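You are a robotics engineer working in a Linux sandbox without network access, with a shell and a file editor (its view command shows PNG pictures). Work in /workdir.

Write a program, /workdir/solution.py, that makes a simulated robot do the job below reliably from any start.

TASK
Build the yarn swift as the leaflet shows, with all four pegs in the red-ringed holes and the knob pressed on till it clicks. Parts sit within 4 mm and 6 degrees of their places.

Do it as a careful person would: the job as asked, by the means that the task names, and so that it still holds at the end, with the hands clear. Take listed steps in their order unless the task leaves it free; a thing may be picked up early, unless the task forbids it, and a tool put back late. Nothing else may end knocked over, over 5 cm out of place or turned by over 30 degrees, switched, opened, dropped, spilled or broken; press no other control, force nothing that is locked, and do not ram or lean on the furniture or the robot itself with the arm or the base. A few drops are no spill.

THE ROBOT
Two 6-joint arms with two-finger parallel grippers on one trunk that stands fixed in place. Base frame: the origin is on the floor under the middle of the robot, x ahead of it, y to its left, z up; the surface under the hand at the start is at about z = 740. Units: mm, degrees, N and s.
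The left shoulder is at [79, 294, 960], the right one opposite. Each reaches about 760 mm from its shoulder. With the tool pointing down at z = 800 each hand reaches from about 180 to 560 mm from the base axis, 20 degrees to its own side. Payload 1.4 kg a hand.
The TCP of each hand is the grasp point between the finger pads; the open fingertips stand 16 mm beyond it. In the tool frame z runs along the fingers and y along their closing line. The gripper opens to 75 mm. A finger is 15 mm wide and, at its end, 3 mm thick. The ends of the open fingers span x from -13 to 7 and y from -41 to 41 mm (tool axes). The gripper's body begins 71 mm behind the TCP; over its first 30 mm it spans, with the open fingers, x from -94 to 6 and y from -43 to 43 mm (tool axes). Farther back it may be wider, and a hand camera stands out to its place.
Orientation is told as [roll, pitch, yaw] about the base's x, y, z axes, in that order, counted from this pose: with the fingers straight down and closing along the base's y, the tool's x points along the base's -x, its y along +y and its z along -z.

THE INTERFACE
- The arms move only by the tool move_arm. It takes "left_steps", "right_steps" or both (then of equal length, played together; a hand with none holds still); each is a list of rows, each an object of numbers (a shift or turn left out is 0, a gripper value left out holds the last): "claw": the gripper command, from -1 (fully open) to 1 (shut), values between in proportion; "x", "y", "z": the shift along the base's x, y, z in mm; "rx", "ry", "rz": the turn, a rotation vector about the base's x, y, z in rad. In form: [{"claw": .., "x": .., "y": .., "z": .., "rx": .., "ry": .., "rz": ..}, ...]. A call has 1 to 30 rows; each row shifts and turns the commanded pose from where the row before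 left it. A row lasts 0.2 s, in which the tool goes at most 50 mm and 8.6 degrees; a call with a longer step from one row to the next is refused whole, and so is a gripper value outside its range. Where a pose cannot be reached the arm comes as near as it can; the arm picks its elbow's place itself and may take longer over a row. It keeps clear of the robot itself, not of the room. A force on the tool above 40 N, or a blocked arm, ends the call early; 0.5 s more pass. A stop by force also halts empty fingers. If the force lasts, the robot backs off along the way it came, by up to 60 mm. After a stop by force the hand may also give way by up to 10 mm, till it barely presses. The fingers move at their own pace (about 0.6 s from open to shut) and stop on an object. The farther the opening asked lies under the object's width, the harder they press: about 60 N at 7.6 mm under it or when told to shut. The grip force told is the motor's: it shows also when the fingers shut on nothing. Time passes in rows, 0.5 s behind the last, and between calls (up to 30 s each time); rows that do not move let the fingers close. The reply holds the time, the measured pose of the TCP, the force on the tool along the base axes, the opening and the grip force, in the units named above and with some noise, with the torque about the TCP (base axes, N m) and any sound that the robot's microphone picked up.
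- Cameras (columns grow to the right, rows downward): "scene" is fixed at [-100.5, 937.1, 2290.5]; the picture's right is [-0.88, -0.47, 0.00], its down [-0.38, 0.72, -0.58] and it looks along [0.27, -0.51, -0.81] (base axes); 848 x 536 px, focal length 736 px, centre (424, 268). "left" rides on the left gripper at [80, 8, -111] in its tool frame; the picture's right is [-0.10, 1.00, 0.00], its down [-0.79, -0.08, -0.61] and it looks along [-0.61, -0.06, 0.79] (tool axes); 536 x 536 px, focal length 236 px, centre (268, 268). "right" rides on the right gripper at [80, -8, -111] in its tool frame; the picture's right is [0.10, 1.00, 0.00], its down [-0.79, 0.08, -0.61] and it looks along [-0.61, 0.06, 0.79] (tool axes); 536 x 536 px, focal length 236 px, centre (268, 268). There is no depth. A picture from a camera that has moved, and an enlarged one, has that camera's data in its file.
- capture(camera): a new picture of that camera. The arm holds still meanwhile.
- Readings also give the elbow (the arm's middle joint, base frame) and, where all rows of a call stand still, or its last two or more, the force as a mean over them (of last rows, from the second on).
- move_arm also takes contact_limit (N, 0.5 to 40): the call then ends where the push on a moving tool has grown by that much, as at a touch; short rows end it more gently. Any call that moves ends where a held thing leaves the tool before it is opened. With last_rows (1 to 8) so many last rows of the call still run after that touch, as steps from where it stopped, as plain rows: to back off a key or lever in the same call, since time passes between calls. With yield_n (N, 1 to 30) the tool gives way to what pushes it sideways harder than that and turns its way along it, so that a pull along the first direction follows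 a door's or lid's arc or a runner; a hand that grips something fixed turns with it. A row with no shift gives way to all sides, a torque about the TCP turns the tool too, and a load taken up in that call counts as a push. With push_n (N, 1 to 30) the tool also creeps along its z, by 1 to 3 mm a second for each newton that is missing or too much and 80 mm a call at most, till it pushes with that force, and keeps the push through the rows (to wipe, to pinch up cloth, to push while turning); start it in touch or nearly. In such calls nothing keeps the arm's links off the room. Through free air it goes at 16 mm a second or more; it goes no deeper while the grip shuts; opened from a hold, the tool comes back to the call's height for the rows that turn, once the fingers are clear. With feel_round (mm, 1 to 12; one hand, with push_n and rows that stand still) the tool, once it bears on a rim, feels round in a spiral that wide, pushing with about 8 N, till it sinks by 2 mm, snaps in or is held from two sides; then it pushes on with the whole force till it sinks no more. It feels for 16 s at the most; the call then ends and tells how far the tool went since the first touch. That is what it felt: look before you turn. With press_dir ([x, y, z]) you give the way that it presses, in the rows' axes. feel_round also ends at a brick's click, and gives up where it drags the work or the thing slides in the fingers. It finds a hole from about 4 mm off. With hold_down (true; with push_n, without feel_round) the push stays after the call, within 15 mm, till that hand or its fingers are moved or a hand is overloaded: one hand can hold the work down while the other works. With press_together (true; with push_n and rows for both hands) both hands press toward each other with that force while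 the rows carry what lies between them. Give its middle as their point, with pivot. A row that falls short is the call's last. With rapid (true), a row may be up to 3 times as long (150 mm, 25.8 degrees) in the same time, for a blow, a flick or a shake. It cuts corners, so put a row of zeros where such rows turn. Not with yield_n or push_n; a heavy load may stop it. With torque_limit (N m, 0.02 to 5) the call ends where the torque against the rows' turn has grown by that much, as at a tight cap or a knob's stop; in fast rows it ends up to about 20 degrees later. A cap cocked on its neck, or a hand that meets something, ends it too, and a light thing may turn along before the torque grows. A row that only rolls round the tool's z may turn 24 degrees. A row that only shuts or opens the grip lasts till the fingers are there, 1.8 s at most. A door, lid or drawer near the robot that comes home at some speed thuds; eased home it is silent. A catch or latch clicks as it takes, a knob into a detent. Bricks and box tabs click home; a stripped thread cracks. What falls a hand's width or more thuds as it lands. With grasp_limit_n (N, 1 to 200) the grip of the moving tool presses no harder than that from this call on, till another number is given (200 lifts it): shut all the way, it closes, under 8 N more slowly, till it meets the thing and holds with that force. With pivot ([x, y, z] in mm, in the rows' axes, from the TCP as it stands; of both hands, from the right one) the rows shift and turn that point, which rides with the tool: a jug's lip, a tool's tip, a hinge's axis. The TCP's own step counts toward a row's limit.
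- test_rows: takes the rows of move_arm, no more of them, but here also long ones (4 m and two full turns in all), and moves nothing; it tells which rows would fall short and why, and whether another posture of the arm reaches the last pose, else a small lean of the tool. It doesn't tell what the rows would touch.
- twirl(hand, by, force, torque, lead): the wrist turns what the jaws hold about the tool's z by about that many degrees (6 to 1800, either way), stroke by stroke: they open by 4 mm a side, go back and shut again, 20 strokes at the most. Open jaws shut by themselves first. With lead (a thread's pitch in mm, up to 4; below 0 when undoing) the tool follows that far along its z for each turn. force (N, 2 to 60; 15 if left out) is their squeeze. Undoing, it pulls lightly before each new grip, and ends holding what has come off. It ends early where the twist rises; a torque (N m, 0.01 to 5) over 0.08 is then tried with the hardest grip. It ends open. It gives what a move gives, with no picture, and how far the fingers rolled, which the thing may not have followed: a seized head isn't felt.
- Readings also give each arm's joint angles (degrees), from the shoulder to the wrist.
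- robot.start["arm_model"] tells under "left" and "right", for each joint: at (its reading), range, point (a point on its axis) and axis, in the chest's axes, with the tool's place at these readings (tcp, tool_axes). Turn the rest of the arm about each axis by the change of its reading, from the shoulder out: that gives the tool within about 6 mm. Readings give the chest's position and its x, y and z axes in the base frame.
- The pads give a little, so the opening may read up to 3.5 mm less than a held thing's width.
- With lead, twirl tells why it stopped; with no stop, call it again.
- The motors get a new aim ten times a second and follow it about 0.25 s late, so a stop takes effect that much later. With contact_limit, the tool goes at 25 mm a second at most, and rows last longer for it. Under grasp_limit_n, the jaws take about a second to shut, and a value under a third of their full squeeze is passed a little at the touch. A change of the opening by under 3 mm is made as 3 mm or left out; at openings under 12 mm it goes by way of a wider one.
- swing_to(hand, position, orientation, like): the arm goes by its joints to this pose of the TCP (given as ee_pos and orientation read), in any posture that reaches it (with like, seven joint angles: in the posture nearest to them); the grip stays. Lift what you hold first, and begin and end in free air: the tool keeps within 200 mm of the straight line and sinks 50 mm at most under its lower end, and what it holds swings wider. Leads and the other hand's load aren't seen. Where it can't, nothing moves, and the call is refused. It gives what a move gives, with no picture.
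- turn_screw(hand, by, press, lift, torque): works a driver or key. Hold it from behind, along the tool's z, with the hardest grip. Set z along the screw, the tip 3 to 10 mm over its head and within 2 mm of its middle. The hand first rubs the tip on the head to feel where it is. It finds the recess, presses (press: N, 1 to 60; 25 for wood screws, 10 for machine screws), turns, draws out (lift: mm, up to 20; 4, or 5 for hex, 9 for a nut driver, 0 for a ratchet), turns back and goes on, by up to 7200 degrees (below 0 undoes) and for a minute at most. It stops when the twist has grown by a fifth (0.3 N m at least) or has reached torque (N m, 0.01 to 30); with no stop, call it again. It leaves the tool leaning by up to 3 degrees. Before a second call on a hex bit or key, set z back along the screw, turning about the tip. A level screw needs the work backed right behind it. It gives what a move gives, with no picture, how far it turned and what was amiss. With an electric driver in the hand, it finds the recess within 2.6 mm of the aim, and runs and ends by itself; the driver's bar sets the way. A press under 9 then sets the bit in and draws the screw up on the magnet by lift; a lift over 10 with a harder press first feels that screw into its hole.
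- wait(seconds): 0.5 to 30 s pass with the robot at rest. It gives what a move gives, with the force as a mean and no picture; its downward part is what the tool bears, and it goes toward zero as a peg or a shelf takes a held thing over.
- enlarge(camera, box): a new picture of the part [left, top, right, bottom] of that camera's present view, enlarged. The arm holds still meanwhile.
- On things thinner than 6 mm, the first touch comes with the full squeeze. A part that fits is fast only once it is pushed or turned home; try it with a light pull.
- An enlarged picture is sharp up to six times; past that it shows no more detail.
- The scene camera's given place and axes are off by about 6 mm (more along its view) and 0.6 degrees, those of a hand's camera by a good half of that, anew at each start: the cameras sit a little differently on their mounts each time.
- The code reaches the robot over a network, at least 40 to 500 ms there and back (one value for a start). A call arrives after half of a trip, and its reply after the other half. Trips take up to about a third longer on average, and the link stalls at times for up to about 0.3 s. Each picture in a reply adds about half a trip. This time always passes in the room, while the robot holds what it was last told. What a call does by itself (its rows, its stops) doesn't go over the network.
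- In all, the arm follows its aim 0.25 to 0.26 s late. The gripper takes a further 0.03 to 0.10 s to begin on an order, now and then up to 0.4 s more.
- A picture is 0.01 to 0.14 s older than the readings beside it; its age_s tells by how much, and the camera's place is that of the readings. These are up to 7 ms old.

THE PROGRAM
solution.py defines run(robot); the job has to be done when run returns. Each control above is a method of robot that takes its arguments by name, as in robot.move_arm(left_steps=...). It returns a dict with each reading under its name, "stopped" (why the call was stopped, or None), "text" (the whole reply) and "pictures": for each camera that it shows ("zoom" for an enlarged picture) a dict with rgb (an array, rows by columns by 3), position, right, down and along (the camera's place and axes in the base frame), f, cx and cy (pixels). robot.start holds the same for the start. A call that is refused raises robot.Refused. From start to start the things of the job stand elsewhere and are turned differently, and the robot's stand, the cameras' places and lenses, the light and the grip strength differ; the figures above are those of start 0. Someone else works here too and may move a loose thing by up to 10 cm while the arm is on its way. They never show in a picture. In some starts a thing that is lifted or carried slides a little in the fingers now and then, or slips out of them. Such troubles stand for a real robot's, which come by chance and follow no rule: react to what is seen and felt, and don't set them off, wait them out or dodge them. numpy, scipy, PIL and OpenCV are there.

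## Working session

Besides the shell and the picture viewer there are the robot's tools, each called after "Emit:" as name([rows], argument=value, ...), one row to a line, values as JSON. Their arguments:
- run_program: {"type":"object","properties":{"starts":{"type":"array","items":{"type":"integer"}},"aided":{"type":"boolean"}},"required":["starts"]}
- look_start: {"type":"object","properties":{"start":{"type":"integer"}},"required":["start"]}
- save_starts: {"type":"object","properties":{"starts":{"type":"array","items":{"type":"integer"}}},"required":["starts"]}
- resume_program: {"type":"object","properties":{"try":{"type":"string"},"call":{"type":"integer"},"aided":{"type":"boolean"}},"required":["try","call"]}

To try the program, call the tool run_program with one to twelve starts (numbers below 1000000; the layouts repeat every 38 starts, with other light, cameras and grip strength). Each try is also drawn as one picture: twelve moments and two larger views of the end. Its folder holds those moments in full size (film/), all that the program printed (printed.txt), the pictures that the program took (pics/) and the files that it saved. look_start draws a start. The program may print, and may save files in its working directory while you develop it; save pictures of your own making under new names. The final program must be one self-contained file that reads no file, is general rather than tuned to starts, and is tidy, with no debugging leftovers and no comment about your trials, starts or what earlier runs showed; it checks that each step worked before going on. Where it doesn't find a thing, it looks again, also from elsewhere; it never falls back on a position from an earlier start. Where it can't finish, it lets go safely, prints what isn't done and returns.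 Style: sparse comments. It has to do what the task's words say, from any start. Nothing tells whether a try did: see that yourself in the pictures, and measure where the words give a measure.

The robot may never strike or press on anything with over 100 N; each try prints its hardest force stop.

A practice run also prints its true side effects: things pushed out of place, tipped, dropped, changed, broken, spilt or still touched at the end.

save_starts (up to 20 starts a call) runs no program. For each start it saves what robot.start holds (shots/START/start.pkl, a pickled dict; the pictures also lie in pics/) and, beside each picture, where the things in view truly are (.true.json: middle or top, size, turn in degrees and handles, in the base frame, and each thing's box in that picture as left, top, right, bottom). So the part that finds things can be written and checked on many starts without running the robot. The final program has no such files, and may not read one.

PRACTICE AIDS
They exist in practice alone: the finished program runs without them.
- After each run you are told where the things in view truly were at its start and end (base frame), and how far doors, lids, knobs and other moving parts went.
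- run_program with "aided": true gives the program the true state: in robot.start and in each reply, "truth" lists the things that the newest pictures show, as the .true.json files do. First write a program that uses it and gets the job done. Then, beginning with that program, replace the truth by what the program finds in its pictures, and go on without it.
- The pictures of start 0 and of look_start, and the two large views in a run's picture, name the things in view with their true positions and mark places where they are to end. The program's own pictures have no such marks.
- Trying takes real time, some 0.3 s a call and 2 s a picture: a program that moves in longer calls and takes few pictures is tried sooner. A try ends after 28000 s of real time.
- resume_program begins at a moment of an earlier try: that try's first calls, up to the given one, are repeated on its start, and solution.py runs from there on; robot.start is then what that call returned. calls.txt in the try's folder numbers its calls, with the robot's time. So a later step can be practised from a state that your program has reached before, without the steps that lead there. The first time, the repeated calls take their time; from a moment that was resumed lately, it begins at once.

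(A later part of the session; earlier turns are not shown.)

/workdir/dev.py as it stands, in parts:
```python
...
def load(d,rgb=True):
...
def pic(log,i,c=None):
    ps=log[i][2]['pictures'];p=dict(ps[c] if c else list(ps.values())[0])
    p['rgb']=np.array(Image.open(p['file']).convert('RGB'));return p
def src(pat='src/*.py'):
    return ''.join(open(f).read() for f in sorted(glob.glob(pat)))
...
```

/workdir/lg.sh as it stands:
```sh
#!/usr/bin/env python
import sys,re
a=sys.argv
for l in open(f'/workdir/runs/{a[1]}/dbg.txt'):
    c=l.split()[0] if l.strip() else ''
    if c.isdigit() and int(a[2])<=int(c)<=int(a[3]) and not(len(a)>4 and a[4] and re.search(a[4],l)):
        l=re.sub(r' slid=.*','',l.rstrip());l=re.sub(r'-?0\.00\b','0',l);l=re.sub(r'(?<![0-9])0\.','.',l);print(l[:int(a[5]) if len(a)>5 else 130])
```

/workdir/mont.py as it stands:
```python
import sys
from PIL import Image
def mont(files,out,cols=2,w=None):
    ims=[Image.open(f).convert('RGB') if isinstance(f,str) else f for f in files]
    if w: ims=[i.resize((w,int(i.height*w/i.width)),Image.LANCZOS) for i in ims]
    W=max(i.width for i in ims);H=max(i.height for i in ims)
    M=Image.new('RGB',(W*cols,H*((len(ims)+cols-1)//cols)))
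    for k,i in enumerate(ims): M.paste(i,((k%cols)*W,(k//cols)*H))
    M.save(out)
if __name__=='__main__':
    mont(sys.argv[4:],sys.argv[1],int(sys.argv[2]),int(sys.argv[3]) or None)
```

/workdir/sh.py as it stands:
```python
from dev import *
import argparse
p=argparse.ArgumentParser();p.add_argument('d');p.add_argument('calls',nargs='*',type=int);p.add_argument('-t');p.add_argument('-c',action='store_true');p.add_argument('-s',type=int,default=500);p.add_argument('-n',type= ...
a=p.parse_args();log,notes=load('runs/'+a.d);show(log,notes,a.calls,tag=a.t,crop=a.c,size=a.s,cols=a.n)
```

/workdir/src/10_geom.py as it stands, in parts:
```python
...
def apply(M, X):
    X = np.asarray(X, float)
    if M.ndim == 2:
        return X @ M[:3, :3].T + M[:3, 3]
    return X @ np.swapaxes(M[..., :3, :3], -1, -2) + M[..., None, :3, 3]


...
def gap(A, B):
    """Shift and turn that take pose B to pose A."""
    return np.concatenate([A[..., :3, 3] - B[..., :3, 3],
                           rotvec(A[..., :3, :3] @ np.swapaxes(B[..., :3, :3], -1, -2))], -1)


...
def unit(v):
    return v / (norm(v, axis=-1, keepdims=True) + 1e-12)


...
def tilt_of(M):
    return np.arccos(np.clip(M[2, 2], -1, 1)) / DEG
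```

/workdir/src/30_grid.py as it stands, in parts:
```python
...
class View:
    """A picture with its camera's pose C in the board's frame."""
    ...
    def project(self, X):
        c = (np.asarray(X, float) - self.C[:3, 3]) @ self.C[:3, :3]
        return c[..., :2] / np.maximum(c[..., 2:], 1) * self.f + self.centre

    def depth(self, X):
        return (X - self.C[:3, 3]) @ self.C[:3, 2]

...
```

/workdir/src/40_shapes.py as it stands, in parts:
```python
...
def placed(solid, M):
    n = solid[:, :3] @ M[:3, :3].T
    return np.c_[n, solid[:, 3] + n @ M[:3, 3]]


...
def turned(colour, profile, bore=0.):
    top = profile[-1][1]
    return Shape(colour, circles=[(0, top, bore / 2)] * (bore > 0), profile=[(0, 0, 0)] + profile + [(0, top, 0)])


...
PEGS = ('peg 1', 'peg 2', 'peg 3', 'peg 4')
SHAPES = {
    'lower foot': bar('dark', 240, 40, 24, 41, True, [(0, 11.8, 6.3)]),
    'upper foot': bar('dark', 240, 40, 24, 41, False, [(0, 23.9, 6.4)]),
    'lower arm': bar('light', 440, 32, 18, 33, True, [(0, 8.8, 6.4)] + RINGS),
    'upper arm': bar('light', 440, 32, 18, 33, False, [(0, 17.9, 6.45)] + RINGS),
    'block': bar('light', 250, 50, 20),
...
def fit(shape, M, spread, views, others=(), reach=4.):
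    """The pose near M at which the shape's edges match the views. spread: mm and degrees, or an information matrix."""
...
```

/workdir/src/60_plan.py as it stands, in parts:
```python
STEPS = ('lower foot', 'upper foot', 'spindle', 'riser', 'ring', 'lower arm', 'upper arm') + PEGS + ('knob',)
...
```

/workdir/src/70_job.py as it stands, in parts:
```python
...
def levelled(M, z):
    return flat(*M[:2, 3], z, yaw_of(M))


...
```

```bash
cd /workdir && ./lg.sh 012_start5 405 470 'trim|hover' 170; cat runs/012_start5/printed.txt | tail -20; ls runs/012_start5
```

```text
417 held peg 3 v417 sup .78/134 moved=[-.04 -.01 .03 .03 .01 0]
417 built upper arm v417 sup .84/460 moved=[-3.05 -2.82 -.05 1.20 .45 -.24] z=62.59 tilt=5.27
417 DEPTH peg 3 rim=13.00 miss=[-.37 1.03 -.71 -.12 .25 1.35]
421 built upper arm v421 sup .45/483 moved=[1.63 -2.91 .25 .80 .97 -1.13] z=62.84 tilt=4.03
421 built peg 3 v421 sup .75/283 moved=[-2.19 .94 5.10 -.73 .33 0] z=62.05 tilt=.81
421 take peg 4 hand=right cost=.01
424 loose peg 4 v424 sup .65/279 moved=[.13 .12 -.08 .02 -.13 0]
426 loose peg 4 v426 sup .68/581 moved=[.07 .04 -.13 .05 .01 0]
426 at grip miss=[-.74 2.13 -2.38 .03 .05 -.27]
429 loose peg 4 v429 sup .71/611 moved=[.02 .01 -.07 .06 .07 0]
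429 at grip miss=[-.43 4.30 -.05 -.10 -.08 -.49]
432 loose peg 4 v432 sup .72/612 moved=[-.01 -.01 -.02 .01 .05 0]
432 at grip miss=[2.69 -.80 1.26 -.30 .24 .41]
435 shut opening=12.40
436 gripped v436 sup .69/136 moved=[.15 1.31 -.10 .17 -.07 0] grip=[-.82 .28 72.06]
440 held peg 4 v440 sup .77/162 moved=[-.07 -.08 .16 .05 .03 0]
440 built lower arm v440 sup .16/386 moved=[-.32 -.77 .05 -.51 .40 -.49] z=62.54 tilt=.75
442 held peg 4 v442 sup .77/162 moved=[-.04 -.02 .14 -.03 .08 0]
442 built lower arm v442 sup .18/743 moved=[.92 -1.12 0 .85 .69 -.94] z=62.54 tilt=1.49
450 held peg 4 v450 sup .78/161 moved=[0 0 .12 -.01 .09 0]
450 built lower arm v450 sup .18/637 moved=[1.46 -1.50 .02 .37 -.10 -.77] z=62.57 tilt=1.59
450 aligned error=[-.90 -.36 0]
452 held peg 4 v452 sup .76/146 moved=[.06 .01 .06 .01 .09 0]
452 built lower arm v452 sup .19/343 moved=[-.11 -.41 .08 .63 -.58 -.17] z=62.65 tilt=1.73
452 DEPTH peg 4 rim=13.00 miss=[-1.04 -.63 8.60 .23 -.03 1.96]
454 held peg 4 v454 sup .79/111 moved=[-.41 .02 .08 .01 -.20 0]
454 built lower arm v454 sup .15/331 moved=[-.79 -1.53 .02 .94 1.20 -.35] z=62.67 tilt=3.16
454 DEPTH peg 4 rim=13.00 miss=[-1.58 .43 -4.23 -.13 .72 .15]
456 !! text=time: 749.7 | left_ee_pos: [232.0, 498.3, 975.8] | left_orientation: [1.0, 1.2, 35.9] | left_contact_force: [.5, .8, .1] | left_mean force: [.05, .15, .03] | 
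457 !! text=time: 752.4 | left_ee_pos: [232.0, 498.3, 975.8] | left_orientation: [1.0, 1.2, 35.9] | left_contact_force: [-.5, .2, .6] | left_wrist_torque: [.01, -.01, .02
458 built lower arm v458 sup .20/426 moved=[1.33 1.34 .17 .17 -1.94 -.30] z=62.85 tilt=2.73
458 built peg 4 v458 sup .22/270 moved=[-2.15 2.33 -.33 1.57 1.09 0] z=62.62 tilt=1.92
458 take knob hand=left cost=3.04
462 loose knob v462 sup .81/129 moved=[.27 .06 0 0 -.01 0]
464 loose knob v464 sup .80/256 moved=[.07 -.01 .01 0 -.01 0]
464 at grip miss=[4.08 .27 -.40 .30 .58 -.18]
467 loose knob v467 sup .80/256 moved=[.26 -.01 -.07 0 0 0]
467 at grip miss=[.56 -1.02 -.50 .17 .14 .21]
468 shut opening=26.50
469 gripped v469 sup .79/94 moved=[-.55 -.63 -.03 -.03 .30 0] grip=[2.65 .02 20.47]
File "solution.py", line 638, in send
    raise Failed(f'the {self.hand} arm stopped short: {reply["stopped"] or "out of reach"}')
<run_path>.Failed: the left arm stopped short: stopped in row 1 (left hand): the arm was blocked (hand on something outside); the commanded pose is now the measured one

done ['lower foot', 'upper foot', 'spindle', 'riser', 'ring', 'lower arm', 'upper arm', 'peg 1', 'peg 2', 'peg 3', 'peg 4'] 501
calls.txt
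dbg.txt
film
film.png
pics
printed.txt
rec.pkl
solution.py
```

```bash
cd /workdir && for s in 1 2 3 4 5 6; do echo "== $s"; grep -E 'DEPTH|aligned|wiggle' runs/012_start$s/dbg.txt | python -c "
import sys,re
out=[];last=None
for l in sys.stdin:
    if 'aligned' in l: out.append('A');continue
    if 'wiggle' in l: out.append('w');continue
    m=re.match(r'(\d+) DEPTH (.*) rim=\S+ miss=\[(.*)\]',l);v=[float(x) for x in m[3].split()]
    if m[2]!=last: 
        a=out.pop() if out and out[-1]=='A' else ''
        out.append('\n'+m[1]+' '+m[2]+': '+a);last=m[2]
    out.append('(%.1f,%.1f|%.0f)'%tuple(v[:3]))
print(' '.join(out).replace('0.','.'))
" | cut -c1-330; done
```

```text
== 1

70 upper foot: A (-.9,2.8|12) (-.8,2.4|12) w (.0,1.1|12) w (-.0,1.2|12) w (-.0,1.2|12) A (.8,-.6|21) (.3,-1.4|12) (.3,-1.5|12) w (.2,-1.6|12) w (.1,-1.7|11) w (-.0,-1.7|11) A (.6,-1.2|24) w (.4,-1.4|24) w (-.3,-1.0|16) (.2,-1.4|12) (.1,-1.5|12) w (.0,-1.6|12) A (-.0,1.3|14) (.1,-1.4|12) w (.0,-1.6|12) w (-.1,-1.6|12) w (-.2,-1.8
== 2

77 upper foot: A (-.7,.1|17) (-.4,-.6|12) (-.2,-.9|12) w (-.2,-1.3|12) w (-.3,-1.4|12) w (-.4,-1.6|12) A (.1,.6|17) (-.2,.7|12) (-.6,.5|0) 
131 spindle: A (.2,-.5|10) (-.1,.3|1) 
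170 riser: A (-1.5,1.7|45) (.2,.2|-0) 
239 ring:  (5.6,-5.6|39) w (4.3,-3.5|41) w (5.3,-4.8|41) w (5.3,-5.3|41) A (-2.7,1.9|18) (-.2,-2.0|-1) 
357 lower arm:  (6.8,-6.8|25) w (6.3,-9.2|27) w (5.6,-7.4|28) w (4.3,-6.8|30) (12.7,-12.9|33) w (3.2,-4.5|33) w
== 3

69 upper foot: A (-.4,-.5|19) (-1.0,.1|12) (-.9,-.4|11) w (-.8,-.6|11) w (-.9,-.6|11) w (-.9,-.7|11) A (-.7,1.0|18) (-.7,1.7|11) (.2,.7|11) w (.1,.5|10) w (.1,.3|4) (-.2,.1|0) 
126 spindle: A (.6,.5|12) (.6,.7|0) 
162 riser: A (-1.3,.9|49) (-.3,-.2|-0) 
189 ring: A (-.1,.3|20) (-.0,-.3|1) 
222 lower arm: A (-1.8,.8|11) (.1,-.2|2) (.0,-.2|1) 
257 upper arm: A (-1.0,-.7|9) (-1.0,-.8|9) w (-1.0,-.8|9) w (-1.0,-.8|9) w (-1.0,-.8|9) A (.2,-.0|15) (-.0,-.2|2) 
300 peg 1: A (.0,.7|9) (-.1,.6|2) 
326 peg 2: A (-.4,.3|4) (2.7,3.1|-0) 
356 peg 3: A (.4,.6|7) (1.2,.1|-2) 
380 peg 4: A (.4,.2|6) (.7,-.3|-1) 
418 knob: A (-.0,.5|4) (4.8,-4.3|2) (8.3,-6.4|1) (25.8,-24.2|1)
== 4

67 upper foot: A (-.8,1.8|12) (-.7,1.7|12) w (.0,1.1|12) w (-.1,1.0|12) w (-.1,.9|12) A (-.9,.5|24) w (-.8,.5|24) w (-.8,.5|24) w (-.8,.5|24) A (-2.6,.0|14) (-2.7,.1|12) w (-1.5,-.5|12) w (-1.4,-.5|12) w (-1.2,-.5|12) A (-.8,1.9|15) (-.8,2.0|12) w (.0,.7|12) w (-.1,.7|12) w (-.2,.6|12) A (-1.7,-.0|13) (-1.2,-.5|12) w (-1.0,-.5|1
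== 5

77 upper foot: A (-1.2,1.3|13) (-1.0,.4|11) w (-1.0,.1|11) w (-1.1,.1|11) w (-1.1,.1|11) A (.5,-.2|23) w (-1.2,2.4|13) (.4,1.0|12) w (-.3,.8|6) (.1,.1|3) w (-.2,.7|0) 
140 spindle: A (-.1,.1|12) (.7,.3|1) 
169 riser: A (.3,.5|51) (.6,.1|-0) 
200 ring: A (.7,-.4|24) (.8,-.3|1) 
236 lower arm: A (-.2,.2|14) (-.9,-.5|1) 
264 upper arm: A (-1.7,-1.0|12) (-1.4,.1|12) w (-1.2,.6|12) w (-.7,.2|2) (-.3,-.1|0) 
307 peg 1: A (-.3,.4|4) (.2,.6|-0) 
331 peg 2: A (-.4,.2|2) 
350 peg 3: A (-.3,.1|11) A (-.3,.1|11) (-.9,.8|11) (-.4,1.0|-1) 
452 peg 4: A (-1.0,-.6|9) (-1.6,.4|-4) 
492 knob: A (.2,1.0|5) (5.3,-5.1|2) (7.6,-7.8|1) (25.4,-34.0|1)
== 6

74 upper foot: A (-1.0,1.6|12) (-.2,1.3|12) w (-.4,1.2|12) w (-.6,1.2|12) w (-.8,1.1|12) A (.8,-.1|19) (2.9,.3|12) (2.7,.1|12) w (1.9,-.2|12) w (-1.6,-1.2|11) w (.1,.1|3) (.2,.7|0) 
129 spindle: A (.9,.8|19) w (.5,.1|10) (.7,.4|1) 
170 riser: A (.7,-.3|51) (.6,.3|-0) 
204 ring: A (2.1,-1.9|31) w (2.1,-1.4|31) w (2.5,-1.4|31) w (3.3,-2.2|31) A (2.3,-1.6|31) w (3.2,-1.8|31) w (3.7,-1.8|32) w (3.8,-2.2|32) A (-1.6,-.0|20) (-.8,-.3|2) (-.7,-.3|2) w (-.5,-.2|2) w (-.4,-.2|2) w (-.3,-.3|2) A (.7,-.2|23) (-.2,.2|2) (-.1,.2|2) w (.1,.1|2) w (.2,.1|2) w (.1,.1|2) A (.1,-.3|22) (.2,.5|3) (.3,.5|3) w (.
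```

```bash
cd /workdir && ./lg.sh 012_start2 176 245 'trim|stand' 150 | head -70
```

```text
176 built riser v176 sup .72/318 moved=[.21 -.21 -.14 -.41 -.17 0] z=23.86 tilt=.45
176 take ring hand=left cost=4.22
179 loose ring v179 sup .65/169 moved=[.23 .48 .09 -.02 -.01 0]
179 hover err=[-3.09 -.69 26.76 .29 .33 .15]
181 loose ring v181 sup .66/340 moved=[-.04 .01 .13 -.05 -.02 0]
181 at grip miss=[.04 .41 -.01 -.14 .37 -.03]
182 shut opening=32.80
183 gripped v183 sup .81/132 moved=[.40 -.42 .12 -1.82 -.57 0] grip=[.02 .03 17.93]
186 held ring v186 sup .81/142 moved=[.08 -.10 -.18 -.07 -.16 .01]
186 built spindle v186 sup .69/97 moved=[0 -.29 .01 .01 .05 0] z=4.01 tilt=.14
188 held ring v188 sup .79/143 moved=[.09 .01 -.14 -.06 .03 .01]
192 held ring v192 sup .83/146 moved=[.01 .02 -.01 -.02 .04 0]
192 hover error=[-1.64 .05 0] height=13.01 tilt=1.02
193 hover error=[-1.50 .08 0] height=12.58 tilt=1.17
194 hover error=[-1.55 .22 0] height=12.16 tilt=1.33
195 hover error=[-.27 -.89 0] height=11.82 tilt=1.27
201 held ring v201 sup .83/146 moved=[.01 .01 -.01 -.03 .06 0]
201 hover error=[-.48 -.53 0] height=13.05 tilt=1.42
202 hover error=[-.91 -.28 0] height=12.44 tilt=1.33
203 hover error=[-1.04 -.12 0] height=12.36 tilt=1.37
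204 hover error=[-.87 -.03 0] height=12.36 tilt=1.32
213 held ring v213 sup .82/146 moved=[.01 0 -.01 -.03 .07 .01]
213 hover error=[-.01 .77 0] height=13.06 tilt=1.44
214 hover error=[-.87 -.69 0] height=12.57 tilt=1.21
215 hover error=[-2.23 .67 0] height=12.29 tilt=1.43
216 hover error=[-2.21 .89 0] height=12.27 tilt=1.40
220 held ring v220 sup .83/146 moved=[.01 .01 -.01 -.03 .13 0]
220 hover error=[.29 .15 0] height=12.92 tilt=.98
221 hover error=[-2.01 1.56 0] height=12.22 tilt=1.54
222 hover error=[-2.07 1.23 0] height=12.11 tilt=1.50
223 hover error=[-1.65 .35 0] height=11.22 tilt=1.34
226 held ring v226 sup .80/142 moved=[-.11 -.05 .07 .04 6.36 -.02]
226 hover error=[-.05 .48 0] height=11.33 tilt=5.56
227 hover error=[-1.67 1.30 0] height=12.00 tilt=1.63
228 hover error=[-3.02 2.30 0] height=11.30 tilt=1.70
229 hover error=[-3.07 2.33 0] height=11.21 tilt=1.74
239 held ring v239 sup .25/140 moved=[.27 -.04 .03 0 .50 0]
239 DEPTH ring rim=28.01 miss=[5.64 -5.61 39.32 -3.87 -3.63 .07]
239 wiggle
241 held ring v241 sup .37/159 moved=[.08 -.01 -.04 -.01 .13 0]
241 DEPTH ring rim=28.01 miss=[4.33 -3.55 41.17 -5.25 -5.07 0]
241 wiggle
243 held ring v243 sup .41/166 moved=[.05 .03 -.04 .05 .02 -.02]
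243 DEPTH ring rim=28.01 miss=[5.31 -4.82 41.19 -7.31 -7.07 -.07]
243 wiggle
245 held ring v245 sup .43/164 moved=[.04 .07 -.04 .01 -.04 0]
245 DEPTH ring rim=28.01 miss=[5.30 -5.33 41.34 -9.60 -9.27 -.15]
```

```bash
cd /workdir && python sh.py 012_start2 179 181 183 186 192 226 -c -t ring -s 480 -n 3
```

```text
(no output)
```

View /workdir/pics/a.png

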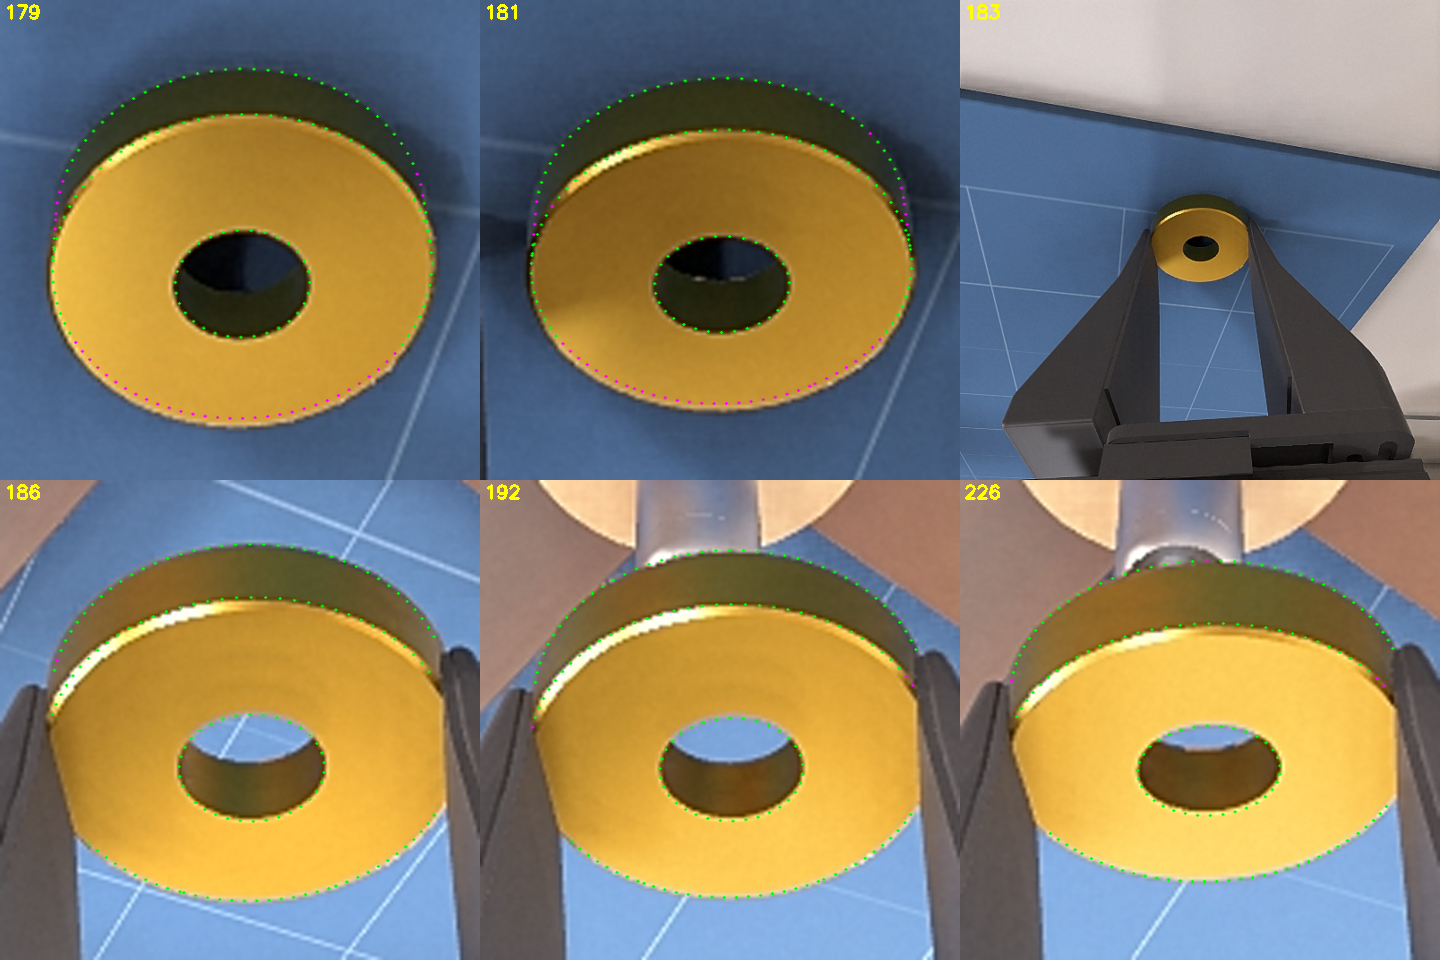

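```bash
cd /workdir && python - <<'E'
import json
t=json.load(open('shots/2/pics/000_scene.true.json')) 
t=t if isinstance(t,list) else t.get('things',t)
for x in t: print({k:v for k,v in x.items() if k!='box'})
for s in (6,15):
    t=json.load(open(f'shots/{s}/pics/000_scene.true.json'));t=t if isinstance(t,list) else t.get('things',t)
    print(s,[x['name'] for x in t])
E
cat t13.py | head -60
```

```text
{'name': 'lower swift foot', 'centre': [430.0, -147.0, 758.0], 'size': [240.0, 40.0, 24.0], 'yaw': -167.0, 'tilt': 0, 'foot_top_z': [746.0, 770.0]}
{'name': 'upper swift foot', 'centre': [491.0, 58.0, 758.0], 'size': [240.0, 40.0, 24.0], 'yaw': 89.0, 'tilt': 0, 'foot_top_z': [746.0, 770.0]}
{'name': 'swift spindle', 'centre': [398.0, -351.0, 795.0], 'size': [12.0, 12.0, 89.0], 'yaw': -90.0, 'tilt': 0, 'foot_top_z': [751.0, 840.0]}
{'name': 'swift riser', 'centre': [477.0, 259.0, 761.0], 'size': [42.0, 42.0, 30.0], 'yaw': 90.0, 'tilt': 0, 'foot_top_z': [746.0, 776.0]}
{'name': 'bearing ring', 'centre': [481.0, 402.0, 750.0], 'size': [35.0, 35.0, 8.0], 'yaw': -178.0, 'tilt': 0, 'foot_top_z': [746.0, 754.0]}
{'name': 'lower swift arm', 'centre': [249.0, 197.0, 755.0], 'size': [440.0, 32.0, 18.0], 'yaw': -90.0, 'tilt': 0, 'foot_top_z': [746.0, 764.0]}
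{'name': 'upper swift arm', 'centre': [249.0, -279.0, 755.0], 'size': [440.0, 32.0, 18.0], 'yaw': -90.0, 'tilt': 0, 'foot_top_z': [746.0, 764.0]}
{'name': 'swift peg', 'centre': [399.0, -251.0, 805.0], 'size': [18.0, 18.0, 104.0], 'yaw': -90.0, 'tilt': 0, 'foot_top_z': [753.0, 857.0]}
{'name': 'swift peg', 'centre': [399.0, -301.0, 805.0], 'size': [18.0, 18.0, 104.0], 'yaw': -90.0, 'tilt': 0, 'foot_top_z': [753.0, 857.0]}
{'name': 'swift peg', 'centre': [398.0, -401.0, 805.0], 'size': [18.0, 18.0, 104.0], 'yaw': -90.0, 'tilt': 0, 'foot_top_z': [753.0, 857.0]}
{'name': 'swift peg', 'centre': [398.0, -451.0, 805.0], 'size': [18.0, 18.0, 104.0], 'yaw': -90.0, 'tilt': 0, 'foot_top_z': [753.0, 857.0]}
{'name': 'swift knob', 'centre': [341.0, -65.0, 757.0], 'size': [28.0, 28.0, 22.0], 'yaw': -141.0, 'tilt': 0, 'foot_top_z': [746.0, 768.0]}
{'name': 'peg block', 'centre': [398.0, -351.0, 756.0], 'size': [250.0, 50.0, 20.0], 'yaw': -90.0, 'tilt': 0, 'foot_top_z': [746.0, 766.0]}
{'name': 'blue project board', 'centre': [379.0, -41.0, 743.0], 'size': [960.0, 370.0, 6.0], 'yaw': -90.0, 'tilt': 0, 'foot_top_z': [740.0, 746.0]}
6 ['lower swift foot', 'upper swift foot', 'swift spindle', 'swift riser', 'bearing ring', 'lower swift arm', 'upper swift arm', 'swift peg', 'swift peg', 'swift peg', 'swift peg', 'swift knob', 'blue project board', 'peg block', 'swift leaflet']
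15 ['lower swift foot', 'upper swift foot', 'swift spindle', 'swift riser', 'bearing ring', 'lower swift arm', 'upper swift arm', 'swift peg', 'swift peg', 'swift peg', 'swift peg', 'swift knob', 'blue project board', 'peg block', 'swift leaflet']
from dev import *
exec(src())
data=pickle.load(open('views.pkl','rb'));mounts=pickle.load(open('mounts.pkl','rb'))
def gripper_solids(o):
    F=np.array([[5,0,16],[-5.5,0,16],[5,2.6,16],[-5.5,2.6,16],[5,8,-12],[-29,8,-12],[5,0,-12],[-29,0,-12]])
    G=np.array([[5,8,-12],[-29,8,-12],[5,0,-12],[-29,0,-12],[6,1,-66],[6,27,-60],[6,27,-71],[-94,1,-66],[-94,27,-66],[-55,1,-36]])
    return [hull(P*[1,s,1]+[0,s*o/2,0]) for P in(F,G) for s in(1,-1)]+[box((-94,-45,-150),(8,45,-66))]
def views_of(k):
    s,V,things,_=data[k];out=[]
    for p,C,h,o,*_ in V:
        v=View(p,C,h);T=C@inv(mounts[2*k+HANDS.index(h)]);v.screens=[placed(S,T) for S in gripper_solids(o)];out.append(v)
    return out,things
def best(name,k,n=4,local=(0,0,0)):
    vs,things=views_of(k);M=things[name];c=apply(M,np.array(local)+[0,0,SHAPES[name].size[2]/2])
    others=[placed(S,things[o]) for o in things if o!=name for S in SHAPES[o].solids]
    ok=[v for v in vs if v.depth(c)>50 and v.inside(v.project(c),40) and not hidden(c[None],v.C[:3,3],v.screens+others,5)[0]]
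    ok.sort(key=lambda v:v.depth(c)/v.f);return ok[:n],M,others
if __name__=='__main__':
  ims=[]
  for name in sys.argv[1:]:
    for k in range(4):
        vs,M,others=best(name,k)
        if not vs: continue
        f=fit(SHAPES[name],M,[2,2,.3,.3,.3,2],vs,others,reach=3)
        print(name,k,gap(f.M,M)*[1,1,1,57,57,57],round(f.support,2),[round(v.f/v.depth(M[:3,3]),1) for v in vs])
        ims+=[draw(f,j,size=460,pad=12) for j in range(min(2,len(f.marks)))]
  mont(ims,'pics/a.png',4)
```

```bash
cd /workdir && cat > t29.py <<'E'
from dev import *
exec(src())
name=sys.argv[1]
inst=[]
for d in sorted(glob.glob('runs/01[12]_start*')):
    log,notes=load(d)
    ns=[n for n in notes if n['tag']=='loose '+name and 'view' in n]
    if not ns: continue
    vs=[]
    for n in ns[:3]:
        c,C,info,sc=n['view']
        if info is None: continue
        v=View(pic(log,c),C,'x');v.screens=sc;vs.append(v)
    inst.append((d,vs,ns[min(2,len(ns)-1)]['M']))
pickle.dump(inst,open('/tmp/inst.pkl','wb'))
ims=[]
for d,vs,M in inst[:6]:
    v=vs[-1];uv=v.project(apply(M,[0,0,4]));h=int(24*v.f/v.depth(M[:3,3]));x,y=uv.astype(int)
    ims.append(Image.fromarray(v.rgb[max(y-h,0):y+h,max(x-h,0):x+h]).resize((480,480),Image.BICUBIC))
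    for sp in ([2,2,.1,.1,.1,1],[3,3,5,.1,.1,1],[3,3,5,3,3,1]):
        f=fit(SHAPES[name],levelled(M,0),sp,vs,reach=2.5);print(d,len(vs),sp[2:4],gap(f.M,M)*[1,1,1,57,57,57],'%.2f'%f.support)
mont(ims,'pics/a.png',3)
E
python t29.py ring
```

```text
runs/011_start2 3 [0.1, 0.1] [ 0.01  0.26  0.23 -0.01 -0.03  0.  ] 0.60
runs/011_start2 3 [5, 0.1] [-0.33  1.64  2.18 -0.23 -0.04  0.  ] 0.71
runs/011_start2 3 [5, 3] [-0.13  0.71  1.39 -1.71 -0.29 -0.  ] 0.75
runs/012_start2 2 [0.1, 0.1] [ 0.01 -0.05 -0.07  0.01  0.    0.  ] 0.66
runs/012_start2 2 [5, 0.1] [-0.33  1.37  1.96 -0.02  0.    0.  ] 0.77
runs/012_start2 2 [5, 3] [-0.14  0.54  1.21 -1.58 -0.31 -0.  ] 0.79
runs/012_start3 2 [0.1, 0.1] [ 0.05 -0.   -0.08 -0.    0.01 -0.  ] 0.66
runs/012_start3 2 [5, 0.1] [-1.49  0.08  1.97  0.01 -0.02  0.  ] 0.77
runs/012_start3 2 [5, 3] [-0.66  0.06  1.28  0.08 -1.54  0.  ] 0.79
runs/012_start5 3 [0.1, 0.1] [-0.07  0.23  0.1  -0.07 -0.02 -0.  ] 0.69
runs/012_start5 3 [5, 0.1] [-0.4   1.29  1.01  0.04  0.    0.  ] 0.72
runs/012_start5 3 [5, 3] [-0.19  0.74  0.67 -0.77 -0.5   0.  ] 0.73
runs/012_start6 2 [0.1, 0.1] [ 0.04  0.04 -0.09 -0.01  0.01  0.  ] 0.66
runs/012_start6 2 [5, 0.1] [-1.14 -0.96  2.15  0.01 -0.01  0.  ] 0.80
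runs/012_start6 2 [5, 3] [-0.61 -0.51  1.52  1.02 -0.99  0.  ] 0.81
```

View /workdir/pics/a.png

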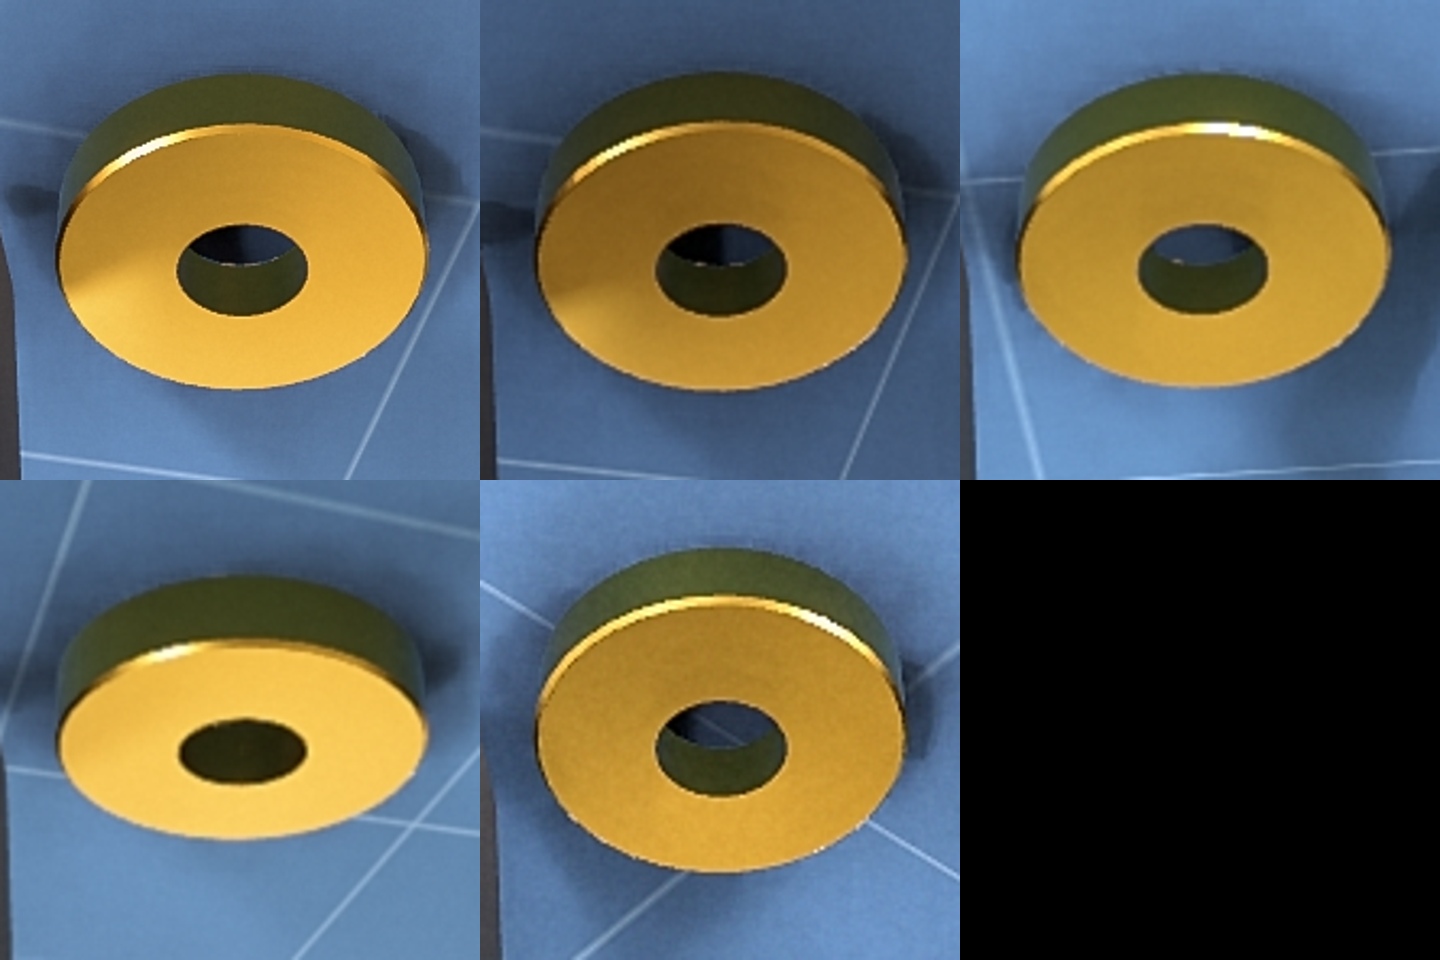

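```bash
cd /workdir && cat > t30.py <<'E'
from dev import *
exec(src())
I={}
for d in sorted(glob.glob('runs/01[12]_start*')):
    log,notes=load(d)
    for name in STEPS:
        ns=[n for n in notes if n['tag']=='loose '+name and 'view' in n]
        if not ns: continue
        vs=[]
        for n in ns[:3]:
            c,C,info,sc=n['view']
            if info is None or gap(n['M'],ns[0]['M'])[:3].std()>3: continue
            v=View(pic(log,c),C,'x');v.screens=sc;vs.append(v);last=n
        others=[placed(s,M) for k,M in last['things'].items() if k!=name for s in SHAPES[k].solids]
        I.setdefault('peg' if name in PEGS else name,[]).append((d,vs,last['M'],others))
pickle.dump(I,open('/tmp/inst.pkl','wb'))
for name,inst in I.items():
    R=[]
    for d,vs,M,o in inst:
        z={'peg':7,'spindle':5}.get(name,0)
        f0=fit(SHAPES[name],levelled(M,z),[2,2,.03,.1,.1,1],vs,o,reach=2.5)
        f=fit(SHAPES[name],f0.M,[3,3,5,.1,.1,1],vs,o,reach=1.5);g=fit(SHAPES[name],f0.M,[3,3,5,3,3,1],vs[-1:],o,reach=1.5);R.append((f.M[2,3]-z,g.M[2,3]-z,tilt_of(g.M),f0.support,f.support))
    R=np.array(R);print(name,len(R),'z(all views), z(last,free), tilt, sup',R.mean(0),R.std(0))
E
python t30.py
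```

```text
lower foot 9 z(all views), z(last,free), tilt, sup [-0.16 -0.12  0.32  0.82  0.82] [0.09 0.12 0.1  0.01 0.01]
upper foot 9 z(all views), z(last,free), tilt, sup [0.21 0.26 0.39 0.84 0.84] [0.18 0.13 0.21 0.01 0.01]
spindle 6 z(all views), z(last,free), tilt, sup [-0.09  0.3   1.12  0.7   0.7 ] [0.35 0.78 0.53 0.01 0.01]
riser 6 z(all views), z(last,free), tilt, sup [-0.07 -0.21  0.44  0.73  0.74] [0.13 0.18 0.12 0.03 0.03]
ring 5 z(all views), z(last,free), tilt, sup [2.04 1.48 1.29 0.63 0.76] [0.45 0.38 0.21 0.03 0.03]
knob 5 z(all views), z(last,free), tilt, sup [ 0.06 -0.09  0.42  0.79  0.79] [0.09 0.2  0.07 0.01 0.01]
upper arm 3 z(all views), z(last,free), tilt, sup [-0.03 -0.1   0.19  0.85  0.85] [0.07 0.06 0.06 0.01 0.01]
lower arm 3 z(all views), z(last,free), tilt, sup [0.49 0.59 0.25 0.81 0.81] [0.03 0.11 0.11 0.02 0.02]
peg 8 z(all views), z(last,free), tilt, sup [-0.82 -1.33  0.73  0.73  0.74] [0.57 0.81 0.74 0.03 0.03]
```

```bash
cd /workdir && cat > t31.py <<'E'
from dev import *
exec(src())
from scipy.optimize import minimize
I=pickle.load(open('/tmp/inst.pkl','rb'))
def residuals(name,shape,z):
    """mean miss in mm by edge number and side"""
    out={}
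    for d,vs,M,o in I[name]:
        f=fit(shape,levelled(M,z),[2,2,.02,.05,.05,1],vs,o,reach=2)
        for m in f.marks:
            v=m['view'];P=apply(f.M,m['X']);mm=v.depth(P)/v.f;c=v.project(apply(f.M,[0,0,shape.size[2]/2]))
            sign=np.sign(((v.project(P)-c)*m['normal']).sum(1));far=(P-f.M[:3,3])[:,:2]@unit((f.M[:3,3]-v.C[:3,3])[:2])
            r=np.hypot(*m['X'][:,:2].T);side=np.digitize(far/r,[-.5,.5])
            for k,s,w,e,X,rr in zip(m['number'],side,m['weight'],-m['miss']*mm*sign,m['X'],r): out.setdefault((k,round(rr,1) if shape.round else 0,round(X[2]) if shape.round and k<len(shape.profile) else 0,s),[]).append((w,e))
    for k in sorted(out):
        w,e=np.array(out[k]).T
        if len(w)>15: print(k,len(w),'w %.2f out %.2f'%(w.mean(),(w*e).sum()/w.sum()))
def score(name,shape,z):
    t=0
    for d,vs,M,o in I[name]:
        f=fit(shape,levelled(M,z),[2,2,.02,.05,.05,1],vs,o,reach=1.2)
        t+=sum((m['weight']*np.exp(-(m['miss']/1.)**2/2)).sum() for m in f.marks)/f.count
    return t/len(I[name])
def ring(p): return turned('brass',[(p[0],0,1),(p[0],8-p[1],1),(p[0]-p[2],8+p[4],0)],p[3])
if __name__=='__main__':
    r=minimize(lambda p:-score('ring',ring(p),0),[17.6,.6,.6,12.4,0],method='Nelder-Mead',options=dict(maxfev=130,initial_simplex=np.r_[[[17.6,.6,.6,12.4,0]],[17.6,.6,.6,12.4,0]+np.eye(5)*.2]))
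    print(r.x,r.fun,score('ring',SHAPES['ring'],0));residuals('ring',ring(r.x),0)
E
time python t31.py
```

```text
Traceback (most recent call last):
  File "/workdir/t31.py", line 26, in <module>
    r=minimize(lambda p:-score('ring',ring(p),0),[17.6,.6,.6,12.4,0],method='Nelder-Mead',options=dict(maxfev=130,initial_simplex=np.r_[[[17.6,.6,.6,12.4,0]],[17.6,.6,.6,12.4,0]+np.eye(5)*.2]))
  File "/workdir/t31.py", line 26, in <lambda>
    r=minimize(lambda p:-score('ring',ring(p),0),[17.6,.6,.6,12.4,0],method='Nelder-Mead',options=dict(maxfev=130,initial_simplex=np.r_[[[17.6,.6,.6,12.4,0]],[17.6,.6,.6,12.4,0]+np.eye(5)*.2]))
                                      ~~~~^^^
  File "/workdir/t31.py", line 24, in ring
    def ring(p): return turned('brass',[(p[0],0,1),(p[0],8-p[1],1),(p[0]-p[2],8+p[4],0)],p[3])
                        ~~~~~~^^^^^^^^^^^^^^^^^^^^^^^^^^^^^^^^^^^^^^^^^^^^^^^^^^^^^^^^^^^^^^^^
  File "<string>", line 460, in turned
TypeError: can't multiply sequence by non-int of type 'numpy.bool'

real	0m0.576s
user	0m0.635s
sys	0m0.112s
```

```bash
cd /workdir && sed -i 's/def ring(p): return/def ring(p): p=[float(x) for x in p];return/' t31.py && time python t31.py
```

```text
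[17.7   0.94  0.17 12.56  0.08] -0.7548713568340418 0.5135162469546914
(np.int64(0), np.float64(6.3), 8, np.int64(0)) 145 w 0.87 out 0.02
(np.int64(0), np.float64(6.3), 8, np.int64(1)) 146 w 0.87 out 0.01
(np.int64(0), np.float64(6.3), 8, np.int64(2)) 148 w 0.86 out -0.01
(np.int64(1), np.float64(17.7), 0, np.int64(0)) 417 w 0.83 out -0.01
(np.int64(1), np.float64(17.7), 0, np.int64(1)) 144 w 0.65 out 0.05
(np.int64(2), np.float64(17.7), 7, np.int64(0)) 417 w 0.75 out 0.01
(np.int64(2), np.float64(17.7), 7, np.int64(1)) 211 w 0.67 out -0.06
(np.int64(3), np.float64(17.5), 8, np.int64(1)) 203 w 0.87 out -0.02
(np.int64(3), np.float64(17.5), 8, np.int64(2)) 410 w 0.87 out -0.01
(np.int64(6), np.float64(17.7), 0, np.int64(1)) 69 w 0.55 out -0.08
(np.int64(7), np.float64(17.7), 0, np.int64(1)) 69 w 0.48 out -0.04
real	0m31.344s
user	0m31.395s
sys	0m0.140s
```

```bash
cd /workdir && sed -i "s/'ring': turned('brass', .*/'ring': turned('brass', [(17.7, 0, 1), (17.7, 7.1, 1), (17.5, 8.05, 0)], 12.55),/" src/40_shapes.py && cat > t32.py <<'E'
from t31 import *
def res(name,z):
    shape=SHAPES[name];out={}
    for d,vs,M,o in I[name]:
        f=fit(shape,levelled(M,z),[2,2,.02,.05,.05,1] if name!='peg' else [2,2,.02,1,1,1],vs,o,reach=2)
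        for m in f.marks:
            v=m['view'];P=apply(f.M,m['X']);mm=v.depth(P)/v.f;uv=v.project(P)
            for k in np.unique(m['number']):
                s=m['number']==k;X=m['X'][s]
                G=np.stack([((v.project(P[s]+f.M[:3,a]*.1)-uv[s])*m['normal'][s]).sum(1)*10 for a in range(3)],1)
                if shape.round: e=unit(X*[1,1,0]);G=np.c_[(G*e).sum(1),G[:,2]]
                elif k>=len(shape.lines): c=shape.circles[k-len(shape.lines)];e=unit((X-[c[0],0,0])*[1,1,0]);G=np.c_[(G*e).sum(1),G[:,2]];k=('c',c[1],c[2])
                else:
                    a,b=shape.lines[k];G=G*np.sign(X*[1,1,0]+[0,0,1]);k=('l',)+tuple(np.round(np.abs((a+b)/2),1))+(int(np.abs(b-a).argmax()),)
                if shape.round: k=(int(k),round(float(np.hypot(*X[:,:2].T).mean())),round(float(X[:,2].mean()))) if k<len(shape.profile)-2+len(shape.circles) else ('side',int(k-len(shape.profile)+2-len(shape.circles))//2)
                out.setdefault(k,[]).append(np.c_[m['weight'][s],-m['miss'][s],G])
    for k in sorted(out,key=str):
        A=np.concatenate(out[k]);w=A[:,0];G=A[:,2:]
        if len(w)>60: print(name,str(k).replace('np.float64',''),len(w),'w %.2f'%w.mean(),np.linalg.solve(G.T@(G*w[:,None])+np.eye(G.shape[1])*.03*(w*(G**2).sum(1)).sum(),G.T@(w*A[:,1])))
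for n,z in (('lower arm',0),('peg',7),('spindle',5)): res(n,z)
E
python t32.py
```

```text
Traceback (most recent call last):
  File "/workdir/t32.py", line 1, in <module>
    from t31 import *
  File "/workdir/t31.py", line 4, in <module>
    I=pickle.load(open('/tmp/inst.pkl','rb'))
AttributeError: Can't get attribute 'View' on <module '__main__' from '/workdir/t32.py'>
```

```bash
cd /workdir && sed -i '1s/.*/exec(open("t31.py").read().split("if __name__")[0])/' t32.py && python t32.py
```

```text
lower arm ('c', 17.9, 4.9) 255 w 0.71 [-0.41 -0.15]
lower arm ('c', 18.2, 12.3) 634 w 0.83 [-0.13  0.08]
lower arm ('c', 18.2, 6.4) 329 w 0.56 [-0.6  -0.23]
lower arm ('c', 8.8, 6.4) 132 w 0.85 [0.02 0.08]
lower arm ('l', (0.0), (15.9), (8.8), 0) 180 w 0.84 [0.   0.13 0.06]
lower arm ('l', (118.2), (15.9), (17.8), 0) 1528 w 0.85 [0.   0.12 0.04]
lower arm ('l', (16.5), (0.0), (17.8), 1) 216 w 0.81 [-0.03 -0.    0.02]
lower arm ('l', (16.5), (0.0), (8.8), 1) 108 w 0.73 [-0.18 -0.    0.02]
lower arm ('l', (16.5), (15.9), (13.3), 2) 67 w 0.84 [0.15 0.16 0.  ]
lower arm ('l', (219.9), (0.0), (17.8), 1) 72 w 0.82 [-0.11 -0.    0.2 ]
peg ('side', 4) 104 w 0.65 [-0.06  0.  ]
peg ('side', 5) 559 w 0.68 [-0.05 -0.01]
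peg ('side', 6) 2055 w 0.72 [-0.21  0.  ]
peg ('side', 7) 648 w 0.81 [-0.13  0.02]
peg ('side', 8) 242 w 0.79 [-0.11 -0.03]
peg (3, 8, 13) 491 w 0.83 [-0.03 -0.12]
peg (4, 8, 16) 62 w 0.56 [-0.04  0.  ]
peg (7, 9, 96) 161 w 0.69 [-0.22  0.15]
peg (8, 7, 102) 850 w 0.65 [-0.18 -0.1 ]
spindle ('side', 2) 1686 w 0.74 [ 0. -0.]
spindle ('side', 5) 236 w 0.64 [0.04 0.  ]
spindle (2, 6, 77) 126 w 0.78 [0.01 0.1 ]
spindle (3, 5, 78) 334 w 0.53 [0.03 0.15]
spindle (5, 4, 87) 117 w 0.66 [-0.04 -0.23]
spindle (6, 3, 89) 242 w 0.73 [-0.1  -0.04]
```

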